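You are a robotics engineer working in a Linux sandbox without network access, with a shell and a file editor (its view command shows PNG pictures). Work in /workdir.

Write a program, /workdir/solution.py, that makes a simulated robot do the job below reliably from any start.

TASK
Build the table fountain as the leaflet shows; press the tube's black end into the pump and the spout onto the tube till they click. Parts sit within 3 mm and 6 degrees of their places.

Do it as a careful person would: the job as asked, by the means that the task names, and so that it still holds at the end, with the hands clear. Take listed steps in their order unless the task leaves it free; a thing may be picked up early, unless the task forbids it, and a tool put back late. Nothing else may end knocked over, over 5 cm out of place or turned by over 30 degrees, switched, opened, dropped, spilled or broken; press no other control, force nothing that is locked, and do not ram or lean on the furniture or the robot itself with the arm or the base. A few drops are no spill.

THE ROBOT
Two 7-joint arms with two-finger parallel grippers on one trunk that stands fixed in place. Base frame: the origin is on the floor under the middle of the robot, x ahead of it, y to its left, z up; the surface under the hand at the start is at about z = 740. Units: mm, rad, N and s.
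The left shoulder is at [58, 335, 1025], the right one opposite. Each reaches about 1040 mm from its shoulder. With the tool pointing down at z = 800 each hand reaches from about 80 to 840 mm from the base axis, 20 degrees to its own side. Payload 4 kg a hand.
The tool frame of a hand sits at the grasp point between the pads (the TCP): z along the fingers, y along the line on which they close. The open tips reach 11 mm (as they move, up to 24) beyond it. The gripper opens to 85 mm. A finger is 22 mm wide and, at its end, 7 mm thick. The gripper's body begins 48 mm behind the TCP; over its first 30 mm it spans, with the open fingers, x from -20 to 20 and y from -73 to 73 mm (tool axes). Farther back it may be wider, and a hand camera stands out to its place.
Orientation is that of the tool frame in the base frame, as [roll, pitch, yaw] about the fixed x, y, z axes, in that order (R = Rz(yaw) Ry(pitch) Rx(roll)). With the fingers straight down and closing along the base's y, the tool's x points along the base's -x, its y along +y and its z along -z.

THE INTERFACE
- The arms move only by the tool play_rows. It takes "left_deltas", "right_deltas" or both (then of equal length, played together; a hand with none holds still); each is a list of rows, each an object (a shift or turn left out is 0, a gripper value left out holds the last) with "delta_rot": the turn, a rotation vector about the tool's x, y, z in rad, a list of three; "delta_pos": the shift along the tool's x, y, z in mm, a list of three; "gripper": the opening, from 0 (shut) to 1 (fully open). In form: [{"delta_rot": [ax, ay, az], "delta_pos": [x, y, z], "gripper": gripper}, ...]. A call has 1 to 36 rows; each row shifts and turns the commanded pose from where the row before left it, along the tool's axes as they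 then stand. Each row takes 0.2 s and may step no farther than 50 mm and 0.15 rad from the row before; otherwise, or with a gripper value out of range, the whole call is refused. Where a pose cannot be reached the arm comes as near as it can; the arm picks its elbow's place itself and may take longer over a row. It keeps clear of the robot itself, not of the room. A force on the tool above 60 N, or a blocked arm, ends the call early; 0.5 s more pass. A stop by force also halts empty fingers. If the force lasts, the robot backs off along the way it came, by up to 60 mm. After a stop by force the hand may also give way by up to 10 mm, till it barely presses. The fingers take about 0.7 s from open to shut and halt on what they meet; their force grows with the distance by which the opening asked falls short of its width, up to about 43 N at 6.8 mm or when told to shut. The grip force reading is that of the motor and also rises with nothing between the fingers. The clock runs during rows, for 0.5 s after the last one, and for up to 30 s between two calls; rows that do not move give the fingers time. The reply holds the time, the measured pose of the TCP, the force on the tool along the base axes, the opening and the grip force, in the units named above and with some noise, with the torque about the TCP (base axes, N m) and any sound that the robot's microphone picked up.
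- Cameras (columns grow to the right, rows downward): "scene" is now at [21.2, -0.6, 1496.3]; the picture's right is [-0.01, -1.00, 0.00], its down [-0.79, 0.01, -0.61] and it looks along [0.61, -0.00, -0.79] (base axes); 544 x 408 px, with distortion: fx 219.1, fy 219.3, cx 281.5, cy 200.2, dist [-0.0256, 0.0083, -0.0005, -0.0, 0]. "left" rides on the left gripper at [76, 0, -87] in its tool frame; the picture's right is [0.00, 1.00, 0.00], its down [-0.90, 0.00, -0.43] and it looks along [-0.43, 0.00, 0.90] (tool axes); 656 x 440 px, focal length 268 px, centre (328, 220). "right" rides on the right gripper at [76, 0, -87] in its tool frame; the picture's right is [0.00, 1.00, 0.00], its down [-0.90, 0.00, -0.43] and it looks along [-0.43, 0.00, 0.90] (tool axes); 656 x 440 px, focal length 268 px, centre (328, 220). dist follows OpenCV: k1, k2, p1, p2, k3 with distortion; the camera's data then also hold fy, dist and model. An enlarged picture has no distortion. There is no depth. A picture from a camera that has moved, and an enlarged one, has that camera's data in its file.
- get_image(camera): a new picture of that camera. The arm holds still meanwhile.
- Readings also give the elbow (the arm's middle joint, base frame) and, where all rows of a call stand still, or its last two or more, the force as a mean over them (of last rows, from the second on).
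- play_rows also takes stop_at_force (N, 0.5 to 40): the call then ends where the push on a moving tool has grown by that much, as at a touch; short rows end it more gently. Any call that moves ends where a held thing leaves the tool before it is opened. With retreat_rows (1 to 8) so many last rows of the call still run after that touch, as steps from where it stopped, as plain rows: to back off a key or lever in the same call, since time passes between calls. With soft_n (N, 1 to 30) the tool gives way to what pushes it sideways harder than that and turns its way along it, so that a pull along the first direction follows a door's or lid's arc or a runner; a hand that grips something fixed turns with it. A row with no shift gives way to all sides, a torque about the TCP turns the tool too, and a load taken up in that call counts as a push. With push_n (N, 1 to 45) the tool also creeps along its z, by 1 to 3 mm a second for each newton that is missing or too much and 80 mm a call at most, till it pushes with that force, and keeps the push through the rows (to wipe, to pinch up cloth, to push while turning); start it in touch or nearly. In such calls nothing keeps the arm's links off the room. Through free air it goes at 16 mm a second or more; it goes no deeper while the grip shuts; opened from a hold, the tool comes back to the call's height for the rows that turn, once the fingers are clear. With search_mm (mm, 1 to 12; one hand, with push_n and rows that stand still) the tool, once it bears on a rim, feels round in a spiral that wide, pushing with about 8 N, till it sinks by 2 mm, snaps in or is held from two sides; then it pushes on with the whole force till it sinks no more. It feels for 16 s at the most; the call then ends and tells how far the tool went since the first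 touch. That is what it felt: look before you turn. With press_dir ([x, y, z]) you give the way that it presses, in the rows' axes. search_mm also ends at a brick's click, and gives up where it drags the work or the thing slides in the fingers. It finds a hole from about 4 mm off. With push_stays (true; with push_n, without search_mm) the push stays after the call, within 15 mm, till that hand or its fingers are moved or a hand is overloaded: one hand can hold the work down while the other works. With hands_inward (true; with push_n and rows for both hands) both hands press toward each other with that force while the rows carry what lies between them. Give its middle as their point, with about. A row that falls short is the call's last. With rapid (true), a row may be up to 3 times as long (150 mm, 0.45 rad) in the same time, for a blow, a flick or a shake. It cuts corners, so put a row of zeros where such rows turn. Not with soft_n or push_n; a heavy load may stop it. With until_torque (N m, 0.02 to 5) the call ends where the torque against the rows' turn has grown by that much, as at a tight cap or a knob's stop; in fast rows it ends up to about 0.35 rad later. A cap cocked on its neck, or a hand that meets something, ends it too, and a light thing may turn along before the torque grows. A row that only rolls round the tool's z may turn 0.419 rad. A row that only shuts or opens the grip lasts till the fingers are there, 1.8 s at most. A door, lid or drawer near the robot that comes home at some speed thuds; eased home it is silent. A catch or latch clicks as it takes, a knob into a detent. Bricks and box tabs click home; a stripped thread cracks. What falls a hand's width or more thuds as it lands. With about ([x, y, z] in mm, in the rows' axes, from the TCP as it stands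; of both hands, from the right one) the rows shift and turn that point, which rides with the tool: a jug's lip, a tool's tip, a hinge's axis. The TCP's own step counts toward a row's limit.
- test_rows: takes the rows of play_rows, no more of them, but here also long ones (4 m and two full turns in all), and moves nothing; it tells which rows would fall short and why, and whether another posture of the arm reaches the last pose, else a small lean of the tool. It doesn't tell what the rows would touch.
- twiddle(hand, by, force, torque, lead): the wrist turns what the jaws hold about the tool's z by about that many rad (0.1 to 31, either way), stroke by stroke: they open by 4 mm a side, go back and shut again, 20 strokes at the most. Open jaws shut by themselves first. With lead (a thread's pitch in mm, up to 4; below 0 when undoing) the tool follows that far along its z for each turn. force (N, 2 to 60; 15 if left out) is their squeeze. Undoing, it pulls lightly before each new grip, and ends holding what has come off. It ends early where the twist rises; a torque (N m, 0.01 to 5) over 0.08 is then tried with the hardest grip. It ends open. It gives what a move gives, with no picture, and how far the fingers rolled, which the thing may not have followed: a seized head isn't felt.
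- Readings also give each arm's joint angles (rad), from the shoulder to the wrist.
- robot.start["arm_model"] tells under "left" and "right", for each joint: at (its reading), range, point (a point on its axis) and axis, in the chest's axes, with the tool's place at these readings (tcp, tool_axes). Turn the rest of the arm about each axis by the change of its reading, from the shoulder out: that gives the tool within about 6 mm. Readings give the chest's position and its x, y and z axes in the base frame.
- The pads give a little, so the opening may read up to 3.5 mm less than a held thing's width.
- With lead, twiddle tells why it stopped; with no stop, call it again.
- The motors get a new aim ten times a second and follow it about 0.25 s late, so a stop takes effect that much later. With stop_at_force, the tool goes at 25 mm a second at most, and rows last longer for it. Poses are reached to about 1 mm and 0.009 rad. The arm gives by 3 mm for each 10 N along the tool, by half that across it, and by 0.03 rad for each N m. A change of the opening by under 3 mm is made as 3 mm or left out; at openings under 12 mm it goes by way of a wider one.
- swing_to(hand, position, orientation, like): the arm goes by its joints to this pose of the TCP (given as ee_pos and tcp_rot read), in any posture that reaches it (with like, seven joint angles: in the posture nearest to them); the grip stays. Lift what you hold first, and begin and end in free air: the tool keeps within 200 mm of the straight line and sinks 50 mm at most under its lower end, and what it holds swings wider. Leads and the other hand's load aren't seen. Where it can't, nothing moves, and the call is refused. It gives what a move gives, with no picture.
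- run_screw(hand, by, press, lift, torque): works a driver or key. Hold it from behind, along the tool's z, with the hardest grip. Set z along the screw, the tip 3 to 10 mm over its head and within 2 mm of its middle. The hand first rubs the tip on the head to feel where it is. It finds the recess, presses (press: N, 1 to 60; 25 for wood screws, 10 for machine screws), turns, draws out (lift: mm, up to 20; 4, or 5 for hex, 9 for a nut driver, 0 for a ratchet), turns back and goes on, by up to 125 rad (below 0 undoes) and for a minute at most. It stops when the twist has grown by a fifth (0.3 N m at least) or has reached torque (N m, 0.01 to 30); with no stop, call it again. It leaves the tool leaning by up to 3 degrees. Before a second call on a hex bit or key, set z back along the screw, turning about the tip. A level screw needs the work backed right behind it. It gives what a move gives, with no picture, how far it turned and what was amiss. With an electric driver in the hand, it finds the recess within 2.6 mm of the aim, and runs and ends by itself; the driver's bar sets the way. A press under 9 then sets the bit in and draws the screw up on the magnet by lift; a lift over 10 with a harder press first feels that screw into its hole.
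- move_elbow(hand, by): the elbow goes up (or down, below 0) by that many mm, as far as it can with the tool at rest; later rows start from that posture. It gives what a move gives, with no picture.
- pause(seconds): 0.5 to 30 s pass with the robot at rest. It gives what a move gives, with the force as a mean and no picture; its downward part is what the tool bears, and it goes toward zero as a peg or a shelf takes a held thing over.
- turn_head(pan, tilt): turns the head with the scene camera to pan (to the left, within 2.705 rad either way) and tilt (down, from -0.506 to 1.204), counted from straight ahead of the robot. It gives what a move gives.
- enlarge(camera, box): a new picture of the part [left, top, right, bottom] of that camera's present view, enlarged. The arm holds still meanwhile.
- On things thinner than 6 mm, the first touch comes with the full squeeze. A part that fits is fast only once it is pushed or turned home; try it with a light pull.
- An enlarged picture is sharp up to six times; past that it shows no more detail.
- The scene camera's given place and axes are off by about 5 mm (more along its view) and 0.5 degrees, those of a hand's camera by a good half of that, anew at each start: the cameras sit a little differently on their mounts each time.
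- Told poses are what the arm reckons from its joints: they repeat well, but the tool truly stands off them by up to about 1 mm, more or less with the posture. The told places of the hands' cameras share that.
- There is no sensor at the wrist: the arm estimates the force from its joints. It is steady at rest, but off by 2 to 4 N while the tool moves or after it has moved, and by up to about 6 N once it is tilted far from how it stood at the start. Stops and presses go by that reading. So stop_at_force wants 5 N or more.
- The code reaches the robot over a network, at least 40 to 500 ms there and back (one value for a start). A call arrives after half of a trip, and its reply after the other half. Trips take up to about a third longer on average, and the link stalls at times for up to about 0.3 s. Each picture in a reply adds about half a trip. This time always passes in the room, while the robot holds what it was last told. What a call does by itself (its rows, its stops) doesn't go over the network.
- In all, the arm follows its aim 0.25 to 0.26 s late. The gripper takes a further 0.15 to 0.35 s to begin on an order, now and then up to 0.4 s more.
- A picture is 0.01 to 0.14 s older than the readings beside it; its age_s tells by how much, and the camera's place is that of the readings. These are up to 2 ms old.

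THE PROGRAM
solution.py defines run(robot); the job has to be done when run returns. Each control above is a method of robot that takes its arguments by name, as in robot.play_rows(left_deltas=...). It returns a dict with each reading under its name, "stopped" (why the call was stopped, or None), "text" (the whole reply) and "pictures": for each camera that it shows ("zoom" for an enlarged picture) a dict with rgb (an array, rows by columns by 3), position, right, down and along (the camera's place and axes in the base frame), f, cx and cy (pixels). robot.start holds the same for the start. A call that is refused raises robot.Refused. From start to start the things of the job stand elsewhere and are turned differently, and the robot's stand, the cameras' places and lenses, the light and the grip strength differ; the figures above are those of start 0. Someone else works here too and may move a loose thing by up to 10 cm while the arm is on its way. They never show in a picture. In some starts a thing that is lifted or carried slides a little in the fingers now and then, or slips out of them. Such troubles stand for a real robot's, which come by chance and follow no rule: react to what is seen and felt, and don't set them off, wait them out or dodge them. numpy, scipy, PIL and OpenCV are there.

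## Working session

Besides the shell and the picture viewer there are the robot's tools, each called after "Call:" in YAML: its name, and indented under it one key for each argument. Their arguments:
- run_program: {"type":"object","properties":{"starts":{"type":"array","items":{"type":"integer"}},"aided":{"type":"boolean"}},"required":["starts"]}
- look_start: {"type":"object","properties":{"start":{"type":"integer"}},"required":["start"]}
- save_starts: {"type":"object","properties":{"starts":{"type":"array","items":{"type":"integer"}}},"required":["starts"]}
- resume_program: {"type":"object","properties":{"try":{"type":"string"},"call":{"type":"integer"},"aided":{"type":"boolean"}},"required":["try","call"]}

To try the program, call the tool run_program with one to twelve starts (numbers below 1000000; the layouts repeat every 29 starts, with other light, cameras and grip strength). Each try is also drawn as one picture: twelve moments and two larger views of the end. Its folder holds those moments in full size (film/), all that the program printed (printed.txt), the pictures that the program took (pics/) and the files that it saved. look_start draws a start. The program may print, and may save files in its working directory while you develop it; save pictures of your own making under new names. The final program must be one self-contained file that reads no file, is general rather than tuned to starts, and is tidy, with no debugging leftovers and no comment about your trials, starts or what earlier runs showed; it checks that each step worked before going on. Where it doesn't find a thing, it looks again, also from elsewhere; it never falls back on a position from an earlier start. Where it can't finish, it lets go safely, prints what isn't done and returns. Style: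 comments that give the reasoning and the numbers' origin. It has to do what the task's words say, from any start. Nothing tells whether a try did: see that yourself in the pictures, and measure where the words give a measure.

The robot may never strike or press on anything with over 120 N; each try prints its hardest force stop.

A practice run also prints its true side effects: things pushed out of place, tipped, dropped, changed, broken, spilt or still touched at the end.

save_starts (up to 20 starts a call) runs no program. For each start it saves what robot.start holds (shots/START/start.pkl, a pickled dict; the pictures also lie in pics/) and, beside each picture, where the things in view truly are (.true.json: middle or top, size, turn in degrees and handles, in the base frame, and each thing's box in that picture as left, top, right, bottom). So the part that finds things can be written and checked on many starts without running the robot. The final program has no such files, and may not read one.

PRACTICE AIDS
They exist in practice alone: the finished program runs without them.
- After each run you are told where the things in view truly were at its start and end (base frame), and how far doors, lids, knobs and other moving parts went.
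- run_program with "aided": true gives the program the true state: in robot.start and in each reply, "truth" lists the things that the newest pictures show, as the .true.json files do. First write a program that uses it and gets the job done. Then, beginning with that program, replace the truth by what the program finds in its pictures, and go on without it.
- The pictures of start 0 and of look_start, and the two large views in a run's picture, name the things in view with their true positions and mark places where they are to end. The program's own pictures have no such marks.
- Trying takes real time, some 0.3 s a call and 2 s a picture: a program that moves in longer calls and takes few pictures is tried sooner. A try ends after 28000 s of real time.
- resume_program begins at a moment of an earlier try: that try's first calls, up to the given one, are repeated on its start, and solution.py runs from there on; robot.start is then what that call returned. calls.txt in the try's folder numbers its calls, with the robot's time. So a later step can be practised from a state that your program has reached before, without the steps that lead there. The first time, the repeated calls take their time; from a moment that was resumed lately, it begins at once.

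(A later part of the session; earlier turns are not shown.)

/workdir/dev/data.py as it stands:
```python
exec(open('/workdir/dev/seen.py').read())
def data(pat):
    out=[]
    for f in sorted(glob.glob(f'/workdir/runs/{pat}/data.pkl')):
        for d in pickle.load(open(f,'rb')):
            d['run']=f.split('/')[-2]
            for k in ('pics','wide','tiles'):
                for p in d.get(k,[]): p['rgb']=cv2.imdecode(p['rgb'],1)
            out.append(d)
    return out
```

```bash
cd /workdir && cat dev/m_arm.py; cat dev/build.py
```

```text
TRAVEL = 1080.0             # at this height hand and part pass over the leaflets, whose tops are at 1006


class Arm:
    def __init__(self, robot, hand):
        self.robot, self.hand, self.reading = robot, hand, robot.start
        self.chain = Chain(robot.start, hand)
        self.side = 1 if hand == "left" else -1
        self.parked = np.array([420.0, 480.0 * self.side, 1120.0, rad(15) * self.side, rad(30)])
        self.rest = self.chain.solve(np.array([-0.3, 0.1, 0, 2.0, 0, 0.5, 0]), self.parked, 60)
        self.az = 0.0
        self.lens = robot.start["pictures"][hand]
        self.camera = (self.lens["position"] - self.p) @ self.R
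        self.camera_axes = self.R.T @ np.column_stack([self.lens[axis] for axis in ("right", "down", "along")])
        self.snapped = False
        self.axis = None                # the middle of the basin as this arm measures it
        self.mount = np.zeros(6)        # shift and turn of the camera off its told place, in the tool frame

    def read(self, name):
        return np.array(self.reading[f"{self.hand}_{name}"], float)

    @property
    def p(self):
        return self.read("ee_pos")

    @property
    def R(self):
        return Rotation.from_euler("xyz", self.read("tcp_rot")).as_matrix()

    @property
    def pose(self):
        R = self.R
        az = np.arctan2(R[0, 1], -R[1, 1])
        az += 2 * np.pi * np.round((self.az - az) / (2 * np.pi))
        return np.r_[self.p, az, np.arctan2(R[2, 0], -R[2, 2])]

    def bearing(self, point):
        away = point[:2] - self.chain.points[1, :2]
        return np.arctan2(away[1], away[0])

    def distance(self, point):
        return np.linalg.norm(point[:2] - self.chain.points[1, :2])

    def play(self, rows, **how):
        for i in range(0, len(rows), 36):
            self.reading = self.robot.play_rows(**{f"{self.hand}_deltas": rows[i:i + 36]}, **how)
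            note(self.reading)  # DBG
            self.snapped |= "snap" in self.reading["text"]
            if self.reading["stopped"]:
                break
        return self.reading["stopped"]

    def go(self, *targets, step=40.0, opening=None, **how):
        p, R, last, rows = self.p, self.R, self.pose, []
        for target in targets:
            for via in between(last, target, step):
                R1 = tool_axes(*via[3:])
                rows.append({"delta_pos": (R.T @ (via[:3] - p)).tolist(), "delta_rot": turn_between(R, R1).tolist()})
                p, R = via[:3], R1
            last = target
        if opening is not None:
            rows[0]["gripper"] = opening / 85
        stopped = self.play(rows, **how)
        self.az = last[3]
        log('   ', self.hand[0], 'go', np.round(last[:3],1), np.round(np.degrees(last[3:])), 'err', np.round(self.p-last[:3],1), 'F', self.read('wrist_force'), 'w', self.read('grip_width'), 't', self.reading['clock'], 'q', np.round(self.read('joint angles'),1))  # DBG
        return stopped

    def move(self, *targets, within=2.5, opening=None):
        """A move through free air, corrected until it ends within so many mm, seen from above."""
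        for _ in range(4):
            stopped = self.go(*targets, opening=opening)
            miss = self.p - targets[-1][:3]
            if stopped or np.linalg.norm(miss) > 8:
                raise Trouble(stopped or f"the {self.hand} arm fell short")
            if np.linalg.norm(miss * [1, 1, 0.3]) < within:
                break
            targets = targets[-1:]

    def rise(self):
        if self.p[2] < TRAVEL - 5:
            self.move(at_height(self.pose, TRAVEL))

    def grip(self, opening):
        self.play([{"gripper": opening / 85}])
        log('    grip', opening, self.read('grip_width'), self.read('grip_force'), 'F', self.read('wrist_force'))  # DBG
        return float(self.read("grip_width"))

    def picture(self, box):
        reply = self.robot.enlarge(camera=self.hand, box=[float(edge) for edge in box])
        pic = dict(reply["pictures"]["zoom"])
        turn = cv2.Rodrigues(self.R @ self.mount[3:])[0]
        pic.update({axis: turn @ pic[axis] for axis in ("right", "down", "along")},
                   position=pic["position"] + self.R @ self.mount[:3])
        keep(reply, pic)  # DBG
        return pic

    def overview(self):
        """What the hand camera sees above the open fingers, whose tips are 58 px under the middle."""
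        pic = self.picture([0, 0, *self.lens["rgb"].shape[1::-1]])
        pic["rgb"] = pic["rgb"][:int(pic["cy"] + 50 * pic["f"] / self.lens["f"])]
        _WIDE.append(pic)  # DBG
        return Overview([pic])

    def look(self, point, span):
        """An enlarged picture from the hand camera that shows span mm all round the point."""
        seen = ((point - self.p) @ self.R - self.camera) @ self.camera_axes
        size = np.array(self.lens["rgb"].shape[1::-1])
        half = size * np.clip(2 * self.lens["f"] * span / seen[2] / size[1], 1 / 6, 1) / 2
        middle = np.clip([self.lens["cx"], self.lens["cy"]] + self.lens["f"] * seen[:2] / seen[2], half, size - half)
        return self.picture([*(middle - half), *(middle + half)])

    def sight(self, part, foot, reach, rises=(0,), least=0.45):
        """Sighting of the part's first mark if the part stands within reach of foot, else None.

        Circles that are there score 0.55 to 1; chance edges seldom pass 0.4."""
        height, radius = part.marks[0]
        pic = self.look(foot + height * UP, reach + max(r for _, r in part.marks) + 4)
        score, found = max((find_axis(pic, part.marks, foot + rise * UP, reach) for rise in rises), key=lambda r: r[0])
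        share, centre = fit_circle(pic, found + height * UP, radius)
        seen = Sighting(pic["position"], centre)
        cheat(part, foot, reach, pic, score, share, seen)  # DBG
        return seen if score > least and share > 0.4 else None

    def trace(self, q, start, targets, points=None, opening=85.0):
        """Follows a path in the model. Gives the last posture, least joint margin and least clearance."""
        margin, clear = np.inf, np.inf
        for target in targets:
            for via in between(start, target):
                q = self.chain.solve(q, via)
                if q is None:
                    return None, -1.0, -1.0
                margin = min(margin, self.chain.margin(q))
                if points is not None:
                    elbow, wrist = self.chain.forward(q)[2][[3, 5]]
                    # Besides the points: the table, the room's sides, the trunk and the other, parked arm.
                    clear = min(clear, hand_clearance(points, via, opening), rod_clearance(points, elbow, wrist, 55),
                                elbow[2] - TABLE - 150, 760 - abs(elbow[1]), np.linalg.norm(elbow[:2]) - 170,
                                250 + min(self.side * via[1], self.side * wrist[1]))
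            start = target
        return q, margin, clear

    def park(self):
        """Goes up and out of the scene camera's view, into the posture from which paths are planned."""
        here, q = self.pose, self.read("joint angles")
        if np.linalg.norm(here - self.parked) < 3:
            return
        high = at_height(here, max(here[2], TRAVEL))
        margin, turns = max((self.trace(q, here, [high, self.parked + [0, 0, 0, turns * 2 * np.pi, 0]])[1], turns)
                            for turns in (-1, 0, 1))
        self.go(high, *([self.parked + [0, 0, 0, turns * 2 * np.pi, 0]] if margin > 0 else []))
        if np.abs(self.read("joint angles") - self.rest).max() > 0.6 or margin <= 0:
            try:
                self.reading = self.robot.swing_to(
                    hand=self.hand, position=self.parked[:3].tolist(), like=self.rest.tolist(),
                    orientation=Rotation.from_matrix(tool_axes(*self.parked[3:])).as_euler("xyz").tolist())
            except self.robot.Refused as why:
                log('    REFUSED', why)  # DBG
                pass            # paths are then planned from the posture that it has
            log('    swung', margin, self.read('joint angles'), self.reading['clock'])  # DBG
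        self.az = self.parked[3]
import sys,re
final='final' in sys.argv
mods=['head']+([] if final else ['dbg'])+['kin','parts','view','fine','arm','job']+([] if final else ['tip'])
s=''.join(open(f'/workdir/dev/m_{m}.py').read() for m in mods)
if final: s=''.join(l for l in s.splitlines(True) if not l.rstrip().endswith('# DBG'))
if 'cheat' in sys.argv: s=s.replace('CHEAT = False','CHEAT = True')
opt=dict(a.split('=') for a in sys.argv if '=' in a)
s=s.replace('@MODE@',opt.get('mode','')).replace('@SALT@',opt.get('salt','0'))
open('/workdir/solution.py','w').write(s); compile(s,'solution.py','exec'); print(len(s.splitlines()),'lines')
```

```bash
cd /workdir && cat dev/m_job.py
```

```text
# Large things claim their places first, so that they are not taken for smaller ones of their colour.
SEARCH_ORDER = ("basin", "tube", "block", "large dish", "middle dish", "cover", "small dish",
                "brown bead", "blue bead", "spout", "white bead", "pump")
ONTO = {"pump": "ring", "tube": "pump"}         # all other parts go onto the tube
THREADED = list(STEPS)[2:-1]                     # these slide down the tube freely
ATTEMPTS = 8
REACH = 960.0               # of a hand on the table, seen from above: 1040 mm from a shoulder 285 mm higher, less a margin


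@dataclass
class Plan:
    """How a hand takes a part, and the pose at which it is to let it go."""
    arm: Arm
    part: Part
    lie: Lie
    az: float
    tilt: float
    end_tilt: float
    cost: float
    slack: float = 20.0         # the fingers open this much wider than the part
    lower: float = 0.0          # a fallen part is gripped this far below its waist
    end: np.ndarray = None
    held: np.ndarray = None     # the part's foot in the tool frame, once it has been gripped
    axis: np.ndarray = None     # and the direction of its axis

    @property
    def width(self):
        return self.part.waist[1] if self.lie.lean else self.part.width

    @property
    def opening(self):
        return min(self.width + self.slack, 85)

    @property
    def grasp(self):
        """Has the part between the outer halves of the pads, and the hand clear of what it rests on."""
        lie, depth = self.lie, hand_depth(self.tilt, self.width)
        if not lie.lean:
            back = 6 if self.width < 15 else 14 * np.sin(self.tilt)
            return pose(lie.foot, lie.foot[2] + self.part.low + depth, self.az, self.tilt, back)
        waist = lie.foot + (self.part.waist[0] - self.lower) * lie.axis
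        back = max(finger_reach(self.width) - 11, (lie.ground + depth - waist[2]) / np.cos(self.tilt))
        return np.r_[waist - back * tool_axes(self.az, self.tilt)[:, 2], self.az, self.tilt]

    def in_tool(self, points):
        return (points - self.grasp[:3]) @ tool_axes(self.az, self.tilt)

    @property
    def hold(self):
        return self.in_tool(self.lie.foot) if self.held is None else self.held

    def placing(self, foot, az, tilt):
        """The pose that has the part's foot there."""
        return np.r_[foot - tool_axes(az, tilt) @ self.hold, az, tilt]

    def beside(self, target, foot, az, tilt):
        """Two poses, left and right of the target's mouth, from which the camera sees it past the held part."""
        R = tool_axes(az, tilt)
        lift = 55 if target is PARTS["ring"] else 25    # clear of the basin's rim, or just of the mouth
        eye = R @ (self.arm.camera - self.hold)         # from the part's foot
        poses = []
        for way in (heading(az + rad(50)), heading(az - rad(50))):
            # The part moves aside until its outline, and the fingers', pass the mouth by 10 mm.
            offsets = []
            for height, radius in (*(disc for disc in self.part.discs if disc[0] < 100), (-(R @ self.hold)[2], 30)):
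                scale = (eye[2] + lift) / (eye[2] - height)
                offsets.append((1 - scale) * eye * [1, 1, 0] + (radius * scale + target.marks[0][1] + 10) * way)
            poses.append(self.placing(foot + (target.height + lift) * UP - offsets[np.argmax(offsets @ way)], az, tilt))
        return poses


class Job:
    def __init__(self, robot):
        self.robot = robot
        self.arms = [Arm(robot, "left"), Arm(robot, "right")]
        self.built = []
        self.lies = {}                                  # how each thing rests
        self.doubted = []                               # places where the present part only seemed to stand
        self.tried = []                                 # plans for the present part that failed
        self.bias = np.zeros(3)                         # what the scene camera's place is off by
        self.basin = self.view = self.clutter = None

    # Looking over the table

    def park(self):
        for arm in self.arms:
            arm.park()

    def scene_view(self):
        self.park()
        pic = self.robot.get_image(camera="scene")["pictures"]["scene"]
        tiles = []
        for sides in ((-60, 580), (-640, 60)):
            corners = project(pic, [[x, y, TABLE] for x in (270, 1120) for y in sides])
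            box = np.clip([corners.min(0), corners.max(0)], 0, pic["rgb"].shape[1::-1])
            reply = self.robot.enlarge(camera="scene", box=box.ravel().tolist())
            keep(reply)  # DBG
            tile = reply["pictures"]["zoom"]
            tiles.append(dict(tile, position=tile["position"] + self.bias))
        self.tiles = tiles  # DBG
        return Overview(tiles)

    def seat(self, name):
        return self.basin + (FLOOR + STEPS[name].seat) * UP

    def skin(self, name):
        return PARTS[name].skin(self.lies[name])

    def survey(self, wanted=None, wrong=()):
        """Finds everything anew, since things may have been moved; the wanted part not at the wrong places."""
        self.view, self.lies = self.scene_view(), {}
        for name in sorted(SEARCH_ORDER, key=lambda name: name not in self.built):
            xy = None if name in self.built else self.view.find(PARTS[name], wrong if name == wanted else ())
            if name not in self.built: log(f'  find {name} {self.view.best:.2f}', xy, true(name))  # DBG
            if name in self.built:
                self.lies[name] = Lie(self.seat(name))
            elif name == "basin":
                self.follow_basin(xy)
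            elif xy is not None:
                self.lies[name] = Lie(np.r_[xy, TABLE + IN_BLOCK * (name == "tube")])
            if name in self.lies:
                self.view.claim(self.skin(name))
        self.clutter = self.view.clutter()

    def follow_basin(self, xy):
        """The hands' measure of the basin stands unless the scene camera, good to 8 mm, shows it elsewhere."""
        if xy is None and self.basin is None:
            raise Trouble("it was not found")
        if self.basin is None or (xy is not None and np.linalg.norm(xy - self.basin[:2]) > 18):
            self.basin = np.r_[xy, TABLE]
            for arm in self.arms:
                arm.axis = None
        self.lies.update({name: Lie(self.seat(name)) for name in self.built},
                         basin=Lie(self.basin), ring=Lie(self.basin))

    def obstacles(self, *without):
        return np.vstack([self.clutter] + [self.skin(name) for name in self.lies if name not in without])

    def looks_at(self, point, distance):
        """Takes a hand to the left of a place, to its near side and to its right, and yields it at each."""
        self.park()
        obstacles = self.obstacles()
        for tilt, further, arm in product((15, 30, 45), (0, 80, 160), sorted(self.arms, key=lambda a: a.distance(point))):
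            az = arm.bearing(point)
            path = [np.r_[point - tool_axes(az, rad(tilt)) @ (arm.camera + (distance + further) * np.array(way)), az, rad(tilt)]
                    for way in ((-0.22, 0.32, 0.92), (-0.1, 0, 1), (-0.22, -0.32, 0.92))]
            high = at_height(path[0], max(path[0][2], TRAVEL))
            _, margin, clear = arm.trace(arm.read("joint angles"), arm.pose, [high, *path], obstacles)
            if margin > 0.12 and clear > 25:
                arm.move(high, opening=85)
                for at in path:
                    arm.move(at)
                    yield arm
                return

    def single_out(self, name, view):
        """Claims in the view whatever could be taken for the part."""
        view.open = view.seen.copy()
        for other in self.lies:
            if other != name and (other in (*self.built, "ring") or PARTS[other].colour == PARTS[name].colour):
                view.claim(self.skin(other))
        return view

    def inspect(self, name, xy):
        """How the part rests near xy, from three close views; None if it is not there."""
        part, views = STEPS[name], []
        near = np.r_[xy, TABLE + FLOOR * (np.linalg.norm(xy - self.basin[:2]) < PARTS["basin"].radius - 15)]
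        del _WIDE[:]  # DBG
        for arm in self.looks_at(near, 210 + part.height):
            views.append(self.single_out(name, arm.overview()))
        _DATA.append(dict(kind='hand', name=name, point=near, true=dict(_TRUE), wide=png(_WIDE), lies={k: v.foot for k, v in self.lies.items()}, built=list(self.built)))  # DBG
        lie = fit_lie(part, views, near)
        log('  inspected', near, true(name))  # DBG
        if lie and name.endswith("bead"):
            # Only a standing bead shows its bore as a level circle: it scores over 0.6, a fallen one under 0.45.
            foot = np.r_[(lie.foot + lie.axis * part.height / 2)[:2], near[2]]
            if arm.sight(part, foot, 8, least=0.55):
                lie = Lie(foot, ground=near[2])
        if lie and lie.lean and name == "tube":
            ends = [sum(view.shows(view.masks["brass"] | view.bright, end.foot + np.arange(2, 18)[:, None] * end.axis)
                        for view in views) for end in (lie, lie.reversed(part.height))]
            log('  ends', ends)  # DBG
            lie = lie if ends[0] < ends[1] else lie.reversed(part.height)      # its foot is the black end
        return lie

    def viewpoints(self):
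        """The scene camera's view, then the hands' views of what the basin and tall things hide from it."""
        yield self.view
        for aside in (220, -220):
            yield from [arm.overview() for arm in self.looks_at(self.basin + [60, aside, 0], 420)]

    def search(self, name):
        """Inspects the places that show the part's colour until it is found, standing or fallen."""
        part, done = STEPS[name], []
        last = self.tried[-1].lie.foot[:2] if self.tried else self.basin[:2]
        for view in self.viewpoints():
            # No silhouette has more area than this, and its middle is about the part's radius above the table.
            middles = [patch.mean(0) for patch in self.single_out(name, view).patches(part)
                       if len(patch) * CELL ** 2 < 5 * part.radius * max(part.radius, part.height)]
            places = [xy + (view.eye[:2] - xy) * part.radius / (view.eye[2] - TABLE)
                      for xy in middles if view.at(view.top, xy)]
            places = [xy for xy in places if min(arm.distance(xy) for arm in self.arms) < REACH]
            places.sort(key=lambda xy: np.linalg.norm(xy - last))
            log('  places', np.round(places[:6]).tolist(), true(name))  # DBG
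            for xy in places[:3]:
                if all(np.linalg.norm(xy - other) > 20 for other in done):
                    done.append(xy)
                    with suppress(Trouble):
                        if lie := self.inspect(name, xy):
                            return lie
            if name in self.lies:
                return None         # the survey's place is still to be tried

    # Calibration

    def calibrate(self, arm, swing):
        """Finds the hand camera's true place on the hand from views of the basin's ring."""
        ring, basin = PARTS["ring"], self.basin.copy()
        ring_z = TABLE + ring.height
        views, obstacles = [], self.obstacles()
        arm.mount = np.zeros(6)
        for turn, tilt, height in ((0, 35, 330), (-60, 35, 180), (60, 35, 180), (0, 15, 180), (0, 50, 220)):
            for share in (1.0, 0.7, 0.4):
                az = arm.bearing(basin) + rad(turn + swing) * share
                over = np.r_[np.r_[basin[:2], ring_z + height] - tool_axes(az, rad(tilt)) @ arm.camera, az, rad(tilt)]
                path = [over] if views else [at_height(over, TRAVEL), over]
                _, margin, clear = arm.trace(arm.read("joint angles"), arm.pose, path, obstacles)
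                if margin > 0.15 and clear > 10:
                    break
            else:
                log('  SKIPPED view', turn, tilt, margin, clear)  # DBG
                continue
            arm.move(*path, opening=85)
            seen = arm.sight(ring, basin, 12 if views else 40, rises=np.linspace(-12, 12, 7), least=0.4)
            if seen:
                basin[:2] = seen.at_height(ring_z)[:2]
                views.append((arm.R, seen))
        if len(views) < 3:
            raise Trouble("its ring was not seen from enough sides")

        def misses(x):
            # Weighted by the errors that the robot's description gives: 3 mm and 0.3 degrees.
            out = [x[:3] / 3, x[3:6] / rad(0.3)]
            for R, seen in views:
                eye = seen.eye + R @ x[:3]
                moved = Sighting(eye, eye + cv2.Rodrigues(R @ x[3:6])[0] @ (seen.point - seen.eye))
                out.append(moved.misses(np.r_[x[6:], ring_z], 0.005 * (eye[2] - ring_z)))
            return np.concatenate(out)
        fit = least_squares(misses, np.r_[np.zeros(6), basin[:2]], x_scale=[1, 1, 1, 0.003, 0.003, 0.003, 1, 1])
        log('  mount', fit.x[:3], np.degrees(fit.x[3:6]), 'ring', fit.x[6:], true('basin'), 'worst', np.abs(fit.fun).max())  # DBG
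        if np.abs(fit.fun).max() > 8:
            raise Trouble("the views of its ring do not agree")
        arm.mount, arm.axis = fit.x[:6], np.r_[fit.x[6:], TABLE]
        self.bias += arm.axis - self.basin
        self.basin = arm.axis

    # Planning

    def around(self, name):
        """The obstacles, less the stray points that the part's own shadow and fringe leave in the clutter."""
        gap = cKDTree(self.skin(name)[:, :2]).query(self.clutter[:, :2])[0]
        return np.vstack([self.clutter[gap > 8]] + [self.skin(other) for other in self.lies if other != name])

    def choose(self, name, plans, ways, at_end):
        """The cheapest plan whose whole path is in reach and keeps hand and arm clear; None if there is none.

        ways gives a plan's possible paths to where the part is let go, and at_end the obstacles to these."""
        obstacles = self.around(name)
        near = obstacles[np.linalg.norm(obstacles[:, :2] - self.lies[name].foot[:2], axis=1) < 340 + 150 * (name == "tube")]
        rated = []
        for plan in plans:
            path = between(at_height(plan.grasp, TRAVEL), plan.grasp, 25)
            clear = min(hand_clearance(near, at, plan.opening) for at in path)
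            repeats = sum(old.arm is plan.arm and np.cos(old.az - plan.az) > 0.9 for old in self.tried)
            if clear > 2:
                rated.append((plan.cost + max(0, 25 - clear) ** 2 / 60 + repeats / 2, plan))
        for cost, plan in sorted(rated, key=lambda rating: rating[0]):
            arm, high = plan.arm, at_height(plan.grasp, TRAVEL)
            q, margin, clear = arm.trace(arm.read("joint angles"), arm.pose, [high, plan.grasp, high], obstacles, plan.opening)
            if margin < 0.12 or clear < 2:
                continue
            for path in islice(ways(plan), 20):
                _, margin, room = arm.trace(q, high, [at_height(path[0], TRAVEL), *path], at_end, plan.opening)
< truncated lines 286-293 >
...      """The hand keeps its tilt, so the part stays upright. A hand in line with its arm is the most natural."""
        lie = self.lies[name]
        return [Plan(arm, STEPS[name], lie, arm.bearing(lie.foot) + rad(turn), rad(tilt), rad(tilt),
                     abs(turn) / 60 + rank / 2 + (slack < 20) + arm.distance(lie.foot) / 300, slack)
                for arm, (rank, tilt), turn, slack in product(self.arms, enumerate(tilts), range(-150, 151, 10), (20, 12))]

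    def fallen_grasps(self, name, tilts, turns=(0, -2 * np.pi), lower=0):
        """The fingers close across the part's axis, so that tilting the hand raises its top.

        tilts holds the hand's tilt before and after, in degrees, and the cost of each choice."""
        part, lie = STEPS[name], self.lies[name]
        either_way = name.endswith("bead") and lie.lean > rad(80)
        lies = [lie, lie.reversed(part.height)] if either_way else [lie]
        return [Plan(arm, part, lie, lie.az % (2 * np.pi) + turn, rad(before), rad(after),
                     cost + (slack < 24) + arm.distance(lie.foot) / 300, slack, lower)
                for arm, lie, (before, after, cost), turn, slack in product(self.arms, lies, tilts, turns, (24, 14))
                if before >= -42]       # beyond that the camera would come down on the table

    def plan_to_build(self, name):
        lie = self.lies[name]
        if lie.lean and name == "tube":
            plans = self.fallen_grasps(name, [(after - np.degrees(lie.lean), after, abs(after - 60) / 10)
                                              for after in (55, 60, 65, 70)])
        elif lie.lean or lie.ground > TABLE:
            return None
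        else:
            plans = self.standing_grasps(name, STEPS[name].tilts)

        def ways(plan):
            for turn in (0, -25, 25, -50, 50):
                turned = plan.arm.bearing(self.basin) + rad(turn), plan.end_tilt
                yield [*plan.beside(PARTS[onto], self.lies[onto].foot, *turned), plan.placing(self.seat(name), *turned)]
        onto = ONTO.get(name, "tube")
        return self.choose(name, plans, ways, self.obstacles(name, "ring", *self.built))

    def plan_to_shift(self, name):
        """A plan that stands the part on a free spot, or at least lays it there with its top toward the robot."""
        part, lie = STEPS[name], self.lies[name]
        if lie.lean:
            # The hand can tilt by 62 degrees at table height. Let go within 24 degrees of upright, a part
            # settles on its foot: the spout, the least steady, tips over at 38.
            tilts = [(after + rest - np.degrees(lie.lean), after, rest / 10 + (62 - after) / 20)
                     for after in (62, 52) for rest in (0, 12, 24) if name != "tube"]
            plans = self.fallen_grasps(name, tilts)
            for lower in (20, 45, 70, 95) if name == "tube" else (0,):
                plans += self.fallen_grasps(name, [(tilt, tilt, 20) for tilt in (0, 15, 30, -15)],
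                                            (-np.pi, 0, -2 * np.pi), lower)
        else:
            plans = self.standing_grasps(name, (20, 0, 35)) if name != "tube" else []
        spots, bare = self.view.free_spots(part.radius + 30), self.view.gap > 22

        def ways(plan):
            skin, turns = plan.in_tool(part.skin(plan.lie)), (0, -40, 40)
            if plan.lie.lean and plan.tilt == plan.end_tilt:
                turns = (-130, 130, -95, 95) if np.cos(plan.az - plan.lie.az) > 0 else (50, -50, 85, -85)
            for spot, turn in product(spots[::2], turns):
                az = plan.arm.bearing(spot) + rad(turn)
                hanging = skin @ tool_axes(az, plan.end_tilt).T
                height = max(-hanging[:, 2].min(), hand_depth(plan.end_tilt, plan.width))
                end = pose(spot - hanging.mean(0), TABLE + height, az, plan.end_tilt)
                if plan.arm.side * spot[1] > -150 and self.view.at(bare, (end[:3] + hanging)[:, :2]).all():
                    yield [end]
        return self.choose(name, plans, ways, self.around(name))

    # Handling

    def pin_down(self, name, plan, reach):
        """Corrects a standing part's place by a close look."""
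        foot = plan.lie.foot
        seen = plan.arm.sight(plan.part, foot, reach)
        if seen is None:
            raise Trouble("it does not stand where it seemed to")
        top = seen.at_height(foot[2] + plan.part.height)
        plan.lie = self.lies[name] = Lie(np.r_[top[:2], foot[2]], ground=plan.lie.ground)
        if np.linalg.norm(plan.lie.foot - foot) > 10 and hand_clearance(self.around(name), plan.grasp, plan.opening) < 2:
            raise Trouble("it has been moved")

    def take(self, name, plan):
        arm, standing = plan.arm, not plan.lie.lean
        rise = np.r_[0, 0, max(50, standing * (plan.lie.foot[2] + plan.part.height + 45 - plan.grasp[2])), 0, 0]
        arm.move(at_height(plan.grasp, TRAVEL), plan.grasp + rise, opening=plan.opening)
        if standing:
            self.pin_down(name, plan, 25)
        arm.move(plan.grasp + rise, within=1.0)
        if standing and not arm.sight(plan.part, plan.lie.foot, 3):
            raise Trouble("it has been moved")
        arm.go(plan.grasp, stop_at_force=8)
        if arm.p[2] > plan.grasp[2] + 3:
            raise Trouble("the hand was stopped on its way down")
        # The pads give by up to 3.5 mm, and the glazed parts are out of round by about 1 mm.
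        if not -5.5 < arm.grip(0) - plan.width < 2.5:
            raise Trouble("the grip is not as wide as the part")
        plan.held, plan.axis = (plan.lie.foot - arm.p) @ arm.R, plan.lie.axis @ arm.R
        if standing:
            self.look_in_hand(plan, 7)
        arm.rise()

    @staticmethod
    def look_in_hand(plan, reach=10):
        """Measures where the part's top is in the fingers. If it has sunk, its size shows that to about 1 mm."""
        arm, part = plan.arm, plan.part
        top = arm.p + arm.R @ (plan.held + part.height * plan.axis)
        seen = arm.sight(part, top - part.height * UP, reach, rises=(0, -4, -8), least=0.4)
        if seen is None:
            raise Trouble("it is not seen in the hand")
        log('  held', 'change', seen.point - top, 'tcp', arm.p)  # DBG
        top = seen.at_height(top[2] + np.clip(seen.point[2] - top[2], -12, 6))
        plan.held = (top - arm.p) @ arm.R - part.height * plan.axis

    @staticmethod
    def put_down(plan, at):
        """Lowers the part until it or a finger touches, and lets it go."""
        arm = plan.arm
        if np.linalg.norm(arm.pose - at) > 10:
            arm.rise()
            arm.move(at_height(at, TRAVEL), at + [0, 0, 30, 0, 0], within=1.0)
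            arm.go(at - [0, 0, 10, 0, 0], step=10, stop_at_force=7)
        arm.grip(plan.opening)
        plan.held = None
        arm.rise()

    def back_out(self, plan):
        """After a failed check: puts the part back where it was taken, and lifts the hand clear."""
        arm = plan.arm
        self.tried.append(plan)
        with suppress(Trouble, self.robot.Refused):
            if plan.held is not None and arm.grip(0) > plan.width - 6:
                self.put_down(plan, plan.placing(plan.lie.foot, plan.az, plan.tilt))
        with suppress(Trouble, self.robot.Refused):
            arm.grip(plan.opening)
            arm.rise()

    def locate(self, plan, name):
        """The mouth that the part goes onto, sighted from its left and its right."""
        arm, target, foot = plan.arm, PARTS[name], self.lies[name].foot
        mouth = foot + target.height * UP
        views = []
        for at in plan.beside(target, foot, *plan.end[3:]):
            arm.move(at_height(at, max(arm.p[2], at[2])), at)
            views.append(arm.sight(target, foot, 8 if arm.axis is not None else 20, least=0.4))
            if views[-1] is None:
                raise Trouble(f"the {name} is not where it was")
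        fit = least_squares(lambda x: np.r_[views[0].misses(x, 20), views[1].misses(x, 20), (x[2] - mouth[2]) / 2], mouth)
        log('  mouth', fit.x, np.abs(fit.fun).max(), true(name))  # DBG
        if arm.axis is None:
            arm.axis = self.basin = np.r_[fit.x[:2], TABLE]
        return fit.x

    def plumb_tube(self, plan):
        """Sights both ends of the held tube, and tilts the hand until it hangs upright."""
        arm, length = plan.arm, plan.part.height
        for _ in range(4):
            self.look_in_hand(plan)
            top, foot = plan.held + length * plan.axis, arm.p + arm.R @ plan.held
            score, foot = find_axis(arm.look(foot, 25), BLACK_END, foot, 16, near_half=True)
            if score < 0.3:
                raise Trouble("its black end is not seen")
            plan.held = (foot - arm.p) @ arm.R
            plan.axis = (top - plan.held) / length
            tilt = np.arctan2(plan.axis[0], -plan.axis[2])
            log(f'  plumb {score:.2f}', foot, plan.held, f'lean {np.degrees(tilt - plan.end[4]):.2f} side {length * plan.axis[1]:.1f}', true('tube'))  # DBG
            if abs(tilt - plan.end[4]) < rad(0.8):
                return
            plan.end[4] = tilt
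            arm.move(plan.placing(foot, *plan.end[3:]))
        raise Trouble("it does not hang upright")

    @staticmethod
    def press(arm):
        """Presses in steps of 2 mm until the snap is heard; push fits need 30 N at most."""
        start, steps = arm.read("wrist_force")[2], 0
        while not arm.snapped and steps < 15 and arm.read("wrist_force")[2] - start < 28:
            arm.go(arm.pose - [0, 0, 2, 0, 0])
            steps += 1
        if steps > 1:
            arm.go(arm.pose + [0, 0, 2 * steps - 2, 0, 0])      # the arm has given way by about this much
        return arm.snapped

    def build_in(self, name, plan):
        arm, part = plan.arm, plan.part
        snaps, threaded = name in ("tube", "spout"), name in THREADED

        def foot_at(point):
            return plan.placing(point, *plan.end[3:])
        for aside in ((0, 0), (0, 0), (2, 0), (-2, 0), (0, 2), (0, -2)):
            mouth = self.locate(plan, ONTO.get(name, "tube"))
            if name == "tube":
                self.plumb_tube(plan)
            else:
                self.look_in_hand(plan)
            seat = arm.axis + (FLOOR + part.seat) * UP
            mouth += aside[0] * heading(plan.end[3]) + aside[1] * arm.R[:, 1]
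            over = foot_at(mouth + 12 * UP)
            arm.move(at_height(over, arm.p[2]), over, within=0.6)
            log('  lean', mouth[:2] - seat[:2])  # DBG
            if threaded:        # once on the tube, the part goes down the basin's axis and so sets it upright
                path = [mouth - min(part.height, mouth[2] - seat[2] - 6) * UP, seat, seat - 14 * UP]
            else:
                path = [np.r_[mouth[:2], seat[2] - 14]]
            arm.snapped = False
            touched = arm.go(*map(foot_at, path), step=10, stop_at_force=7)
            above = arm.p[2] - foot_at(seat)[2]
            log(f'  seat {above:.1f}', true(name))  # DBG
            if arm.read("grip_width") < plan.width - 6 or "left the tool" in (touched or ""):
                raise Trouble("it slipped out")
            # A miss stops the pump 10 mm high, tube and spout 12 mm, and the other parts at least 38 mm.
            if touched and above < (15 if threaded else 6) and (not snaps or self.press(arm)):
                break
            log('NOTE not seated')  # DBG
            arm.move(at_height(arm.pose, over[2]))
        else:
            raise Trouble("it did not go home")
        if name == "spout" and np.linalg.norm(mouth[:2] - seat[:2]) > 1.2:
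            arm.go(at_height(foot_at(seat), arm.p[2]))
        arm.grip(plan.opening)
        plan.held = None
        self.built.append(name)
        back = pose(arm.p, arm.p[2] + 20, *arm.pose[3:], 45)
        arm.move(back, at_height(back, TRAVEL))

    # The steps of the leaflet

    def prepare(self, attempt):
        self.basin = None
        self.survey()
        for arm in self.arms:
            self.calibrate(arm, 12 * attempt * (-1) ** attempt)
            arm.park()

    def fell_in_place(self, name):
        """A part that slips out right over the tube slides down to its seat."""
        part = STEPS[name]
        return name in THREADED and self.view.shows(self.view.whole[part.colour], part.skin(Lie(self.seat(name)))) > 0.6

    def step(self, name, attempt):
        """One try at building a part in. A fallen or hemmed-in part is only set right, for the next try."""
        # Doubts can be mistaken, so they count only at every other try.
        self.survey(name, () if attempt % 2 else self.doubted)
        if attempt and name not in self.lies and self.fell_in_place(name):
            self.built.append(name)
            return
        attempt += getattr(self, 'dev_doubt', '') == name  # DBG
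        if attempt or name not in self.lies:
            lie = self.search(name)
            self.park()
            if lie:
                self.lies[name] = lie
                self.view.open = self.view.seen.copy()
                for other in self.lies:
                    self.view.claim(self.skin(other))
                self.clutter = self.view.clutter()
            elif name in self.lies:
                self.doubted.append(self.lies[name].foot[:2])
            else:
                raise Trouble("it was not found")
        plan = self.plan_to_build(name)
        shifting = plan is None
        plan = plan or self.plan_to_shift(name)
        if plan is None:
            raise Trouble("no grasp is clear")
        try:
            self.take(name, plan)
            if shifting:
                self.put_down(plan, plan.end)
                plan.lie = Lie(plan.end[:3])
                self.tried = [plan]
                log('NOTE shifted')  # DBG
            else:
                self.build_in(name, plan)
        except (Trouble, self.robot.Refused):
            self.back_out(plan)
            raise

    def build(self):
        self.robot.turn_head(pan=0, tilt=0.87)
        for name in ("basin", *STEPS):
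            self.tried, self.doubted = [], []
            if name != "basin": dev_hook(self, name)  # DBG
            for attempt in range(ATTEMPTS):
                log('==', name, attempt)  # DBG
                try:
                    if name == "basin":
                        self.prepare(attempt)
                        break
                    self.step(name, attempt)
                except (Trouble, self.robot.Refused) as why:
                    print(f"{name}: {why}")
                    log('TROUBLE', why, true(name))  # DBG
                if name in self.built:
                    break
            else:
                return


def run(robot):
    job = Job(robot)
    try:  # DBG
        pass  # DBG
        job.build()
        job.survey(); log('FINAL', job.basin, [(k, true(k)) for k in STEPS])  # DBG
    except DevDone:  # DBG
        pass  # DBG
    finally:  # DBG
        dump()  # DBG
```

```bash
cd /workdir && cat /tmp/t1.py; sed -n 280,296p dev/m_job.py; cat dev/m_tip.py; python3 /tmp/t1.py 018_start16 tube; cat /tmp/t3.py
```

```text
exec(open('/workdir/dev/data.py').read())
name=sys.argv[2]
D=[d for d in data(sys.argv[1]) if d['kind']=='hand']
items=[]; got=set()
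for d in D:
    T=d['true'][d['name']]; key=(d['run'],d['name'],tuple(np.round(np.array(T['centre'])/10)))
    if d['name']!=name or key in got or np.linalg.norm(d['point'][:2]-T['centre'][:2])>60: continue
    got.add(key); print(key[:2],len(d['wide']),T['centre'],T['tilt'])
    for pic in d['wide']:
        v=Overview([pic]); n=75 if name=='tube' else 45
        for o,f in d['lies'].items():
            if o!=name and (o in (*d['built'],'ring') or PARTS[o].colour==PARTS[name].colour): v.claim(PARTS[o].skin(Lie(f)))
        i,j=((v.flatten(np.array(T['centre'][:2]),T['centre'][2]-740)[0]-CORNER)/CELL).astype(int)
        flat=np.nan_to_num(sample(pic['rgb'].astype(np.float32),project(pic,GROUND))).astype(np.uint8)
        m=np.zeros(v.seen.shape,bool)
        for p in v.patches(PARTS[name]):
            ij=np.round((p-CORNER)/CELL).astype(int); m[ij[:,0],ij[:,1]]=1
        c=lambda a: np.pad(a,[(n,n),(n,n)]+[(0,0)]*(a.ndim-2))[i:i+2*n,j:j+2*n]
        f=cv2.resize(c(flat),(390,390),interpolation=cv2.INTER_CUBIC); mm=cv2.resize(c(m).astype(np.uint8),(390,390),interpolation=0)
        f[(mm>0)^(ndimage.binary_erosion(mm,iterations=1))]=(255,0,255)
        items.append((f"{d['run'][9:]} {d['name']}",f))
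tile(items,'/tmp/a.png',cols=min(6,len(items)),w=260)
            arm, high = plan.arm, at_height(plan.grasp, TRAVEL)
            q, margin, clear = arm.trace(arm.read("joint angles"), arm.pose, [high, plan.grasp, high], obstacles, plan.opening)
            if margin < 0.12 or clear < 2:
                continue
            for path in islice(ways(plan), 20):
                _, margin, room = arm.trace(q, high, [at_height(path[0], TRAVEL), *path], at_end, plan.opening)
                if margin > 0.12 and room > 12:
                    plan.end = path[-1]
                    log(f'  plan {plan.arm.hand} az {np.degrees(plan.az):.0f} tilt {np.degrees(plan.tilt):.0f} end', np.round(plan.end[:3]), np.degrees(plan.end[3:]).round(), f'slack {plan.slack} clear {clear:.0f} cost {cost:.1f}')  # DBG
                    return plan
        return None

    def standing_grasps(self, name, tilts):
        """The hand keeps its tilt, so the part stays upright. A hand in line with its arm is the most natural."""
        lie = self.lies[name]
        return [Plan(arm, STEPS[name], lie, arm.bearing(lie.foot) + rad(turn), rad(tilt), rad(tilt),
                     abs(turn) / 60 + rank / 2 + (slack < 20) + arm.distance(lie.foot) / 300, slack)


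class DevDone(Exception): pass
DEV = dict(mode='@MODE@', salt=@SALT@)


def dev_tip(job, name, rng, where=None, drop=25):
    """Development only: picks a part, turns it over and lets it go."""
    job.survey()
    plan = job.plan_to_build(name)
    if plan is None: return
    arm, part = plan.arm, STEPS[name]
    job.take(name, plan)
    foot = job.lies[name].foot.copy()
    pts = job.obstacles(name)
    if where == 'basin':
        spots = [job.basin + 62 * heading(a) + 9 * UP for a in rng.uniform(0, 6.3, 60)]
    elif where == 'drop':
        spots = []
    else:
        spots = job.view.free_spots(70 if name == 'tube' else part.radius + 25)
        spots = spots[(spots[:, 0] > 400) & (spots[:, 0] < 830) & (np.abs(spots[:, 1] - job.basin[1]) < 380)]
        spots = list(spots[rng.permutation(len(spots))][:150])
    high = arm.pose
    for s in spots:
        az = plan.az + rng.uniform(-3.1, 3.1); tilt = max(plan.tilt - rad(90), rad(-48))
        R = tool_axes(az, tilt)
        mid = plan.held + part.height / 2 * UP @ tool_axes(0, plan.tilt)
        p = s - R @ mid; p[2] = s[2] + 32 + drop + 15 * (name == 'cover') + 25 * (where == 'basin')
        low = np.r_[p, az, tilt]
        if name == 'tube' and rod_clearance(pts, s - 101 * heading(az), s + 101 * heading(az), 0) < 25: continue
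        _, margin, clear = arm.trace(arm.read('joint angles'), high, [at_height(low, TRAVEL), low], pts, 85)
        if margin > 0.15 and clear > 5:
            break
    else:
        low = plan.grasp + [rng.uniform(-6, 6), rng.uniform(-6, 6), 110, 0, -rad(rng.uniform(5, 25))]
        if name == 'tube': low = plan.grasp + [rng.uniform(-8, 8), rng.uniform(-8, 8), rng.uniform(50, 130), 0, rad(rng.uniform(-2, 2))]
    arm.move(at_height(low, TRAVEL), low)
    arm.grip(85)
    arm.rise()
    arm.park()
    job.robot.pause(seconds=2)
    keep(job.robot.get_image(camera='scene'))
    log('NOTE tipped', name, where, true(name))
    plan.lie = Lie(low[:3]); job.tried = [plan]


def dev_hook(job, name):
    if not DEV['mode']: return
    r = job.robot
    if not hasattr(job, 'rng'):
        job.rng = np.random.default_rng(int(abs(r.start['left_ee_pos'][0] * 10) + abs(r.start['right_ee_pos'][1] * 1e4)) + DEV['salt'])
    rng = job.rng
    if DEV['mode'] == 'none': return
    if DEV['mode'] == 'tip' and 'dish' not in name or DEV['mode'] == 'drop' and name not in ('tube', 'pump') or DEV['mode'] in ('tube', 'tubedrop') and name == 'tube':
        log('== tipping', name)
        try:
            dev_tip(job, name, rng, 'drop' if 'drop' in DEV['mode'] else None, drop=rng.choice([3, 10]))
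        except Trouble as why:
            log('TROUBLE in tipping', why)
            for arm in job.arms: arm.grip(85); arm.rise()
        job.dev_doubt = name
    if DEV['mode'].startswith('tube') and name == 'cover': raise DevDone()
('018_start16', 'tube') 3 [621.0, 311.0, 764.0] 101
('018_start16', 'tube') 3 [453.0, 88.0, 745.0] 90
exec(open('/workdir/dev/data.py').read())
log=lambda *a: print('   ',*a[2:],end=' ')
D=[d for d in data(sys.argv[2]) if d['kind']=='hand' and d['name']==sys.argv[1]]
got=set()
for d in D:
    name=d['name']; part=PARTS[name]; T=d['true'][name]
    key=(d['run'],tuple(np.round(d['point']/15)))
    if key in got: continue
    got.add(key)
    views=[Overview([dict(p,rgb=p['rgb'][:270])]) for p in d['wide']]
    for v in views:
        for o,f in d['lies'].items():
            if o!=name and (o in (*d['built'],'ring') or PARTS[o].colour==part.colour): v.claim(PARTS[o].skin(Lie(f)))
    print(d['run'],d['point'].round(),end=' ')
    lie=fit_lie(part,views,d['point'])
    print(T['centre'],T['tilt'],lie is not None,end=' ')
    if lie and name=='tube': print([round(sum(view.shows(view.masks["brass"] | view.bright, end.foot + np.arange(2, 18)[:, None] * end.axis) for view in views),2) for end in (lie, lie.reversed(part.height))],end='')
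    print()
```

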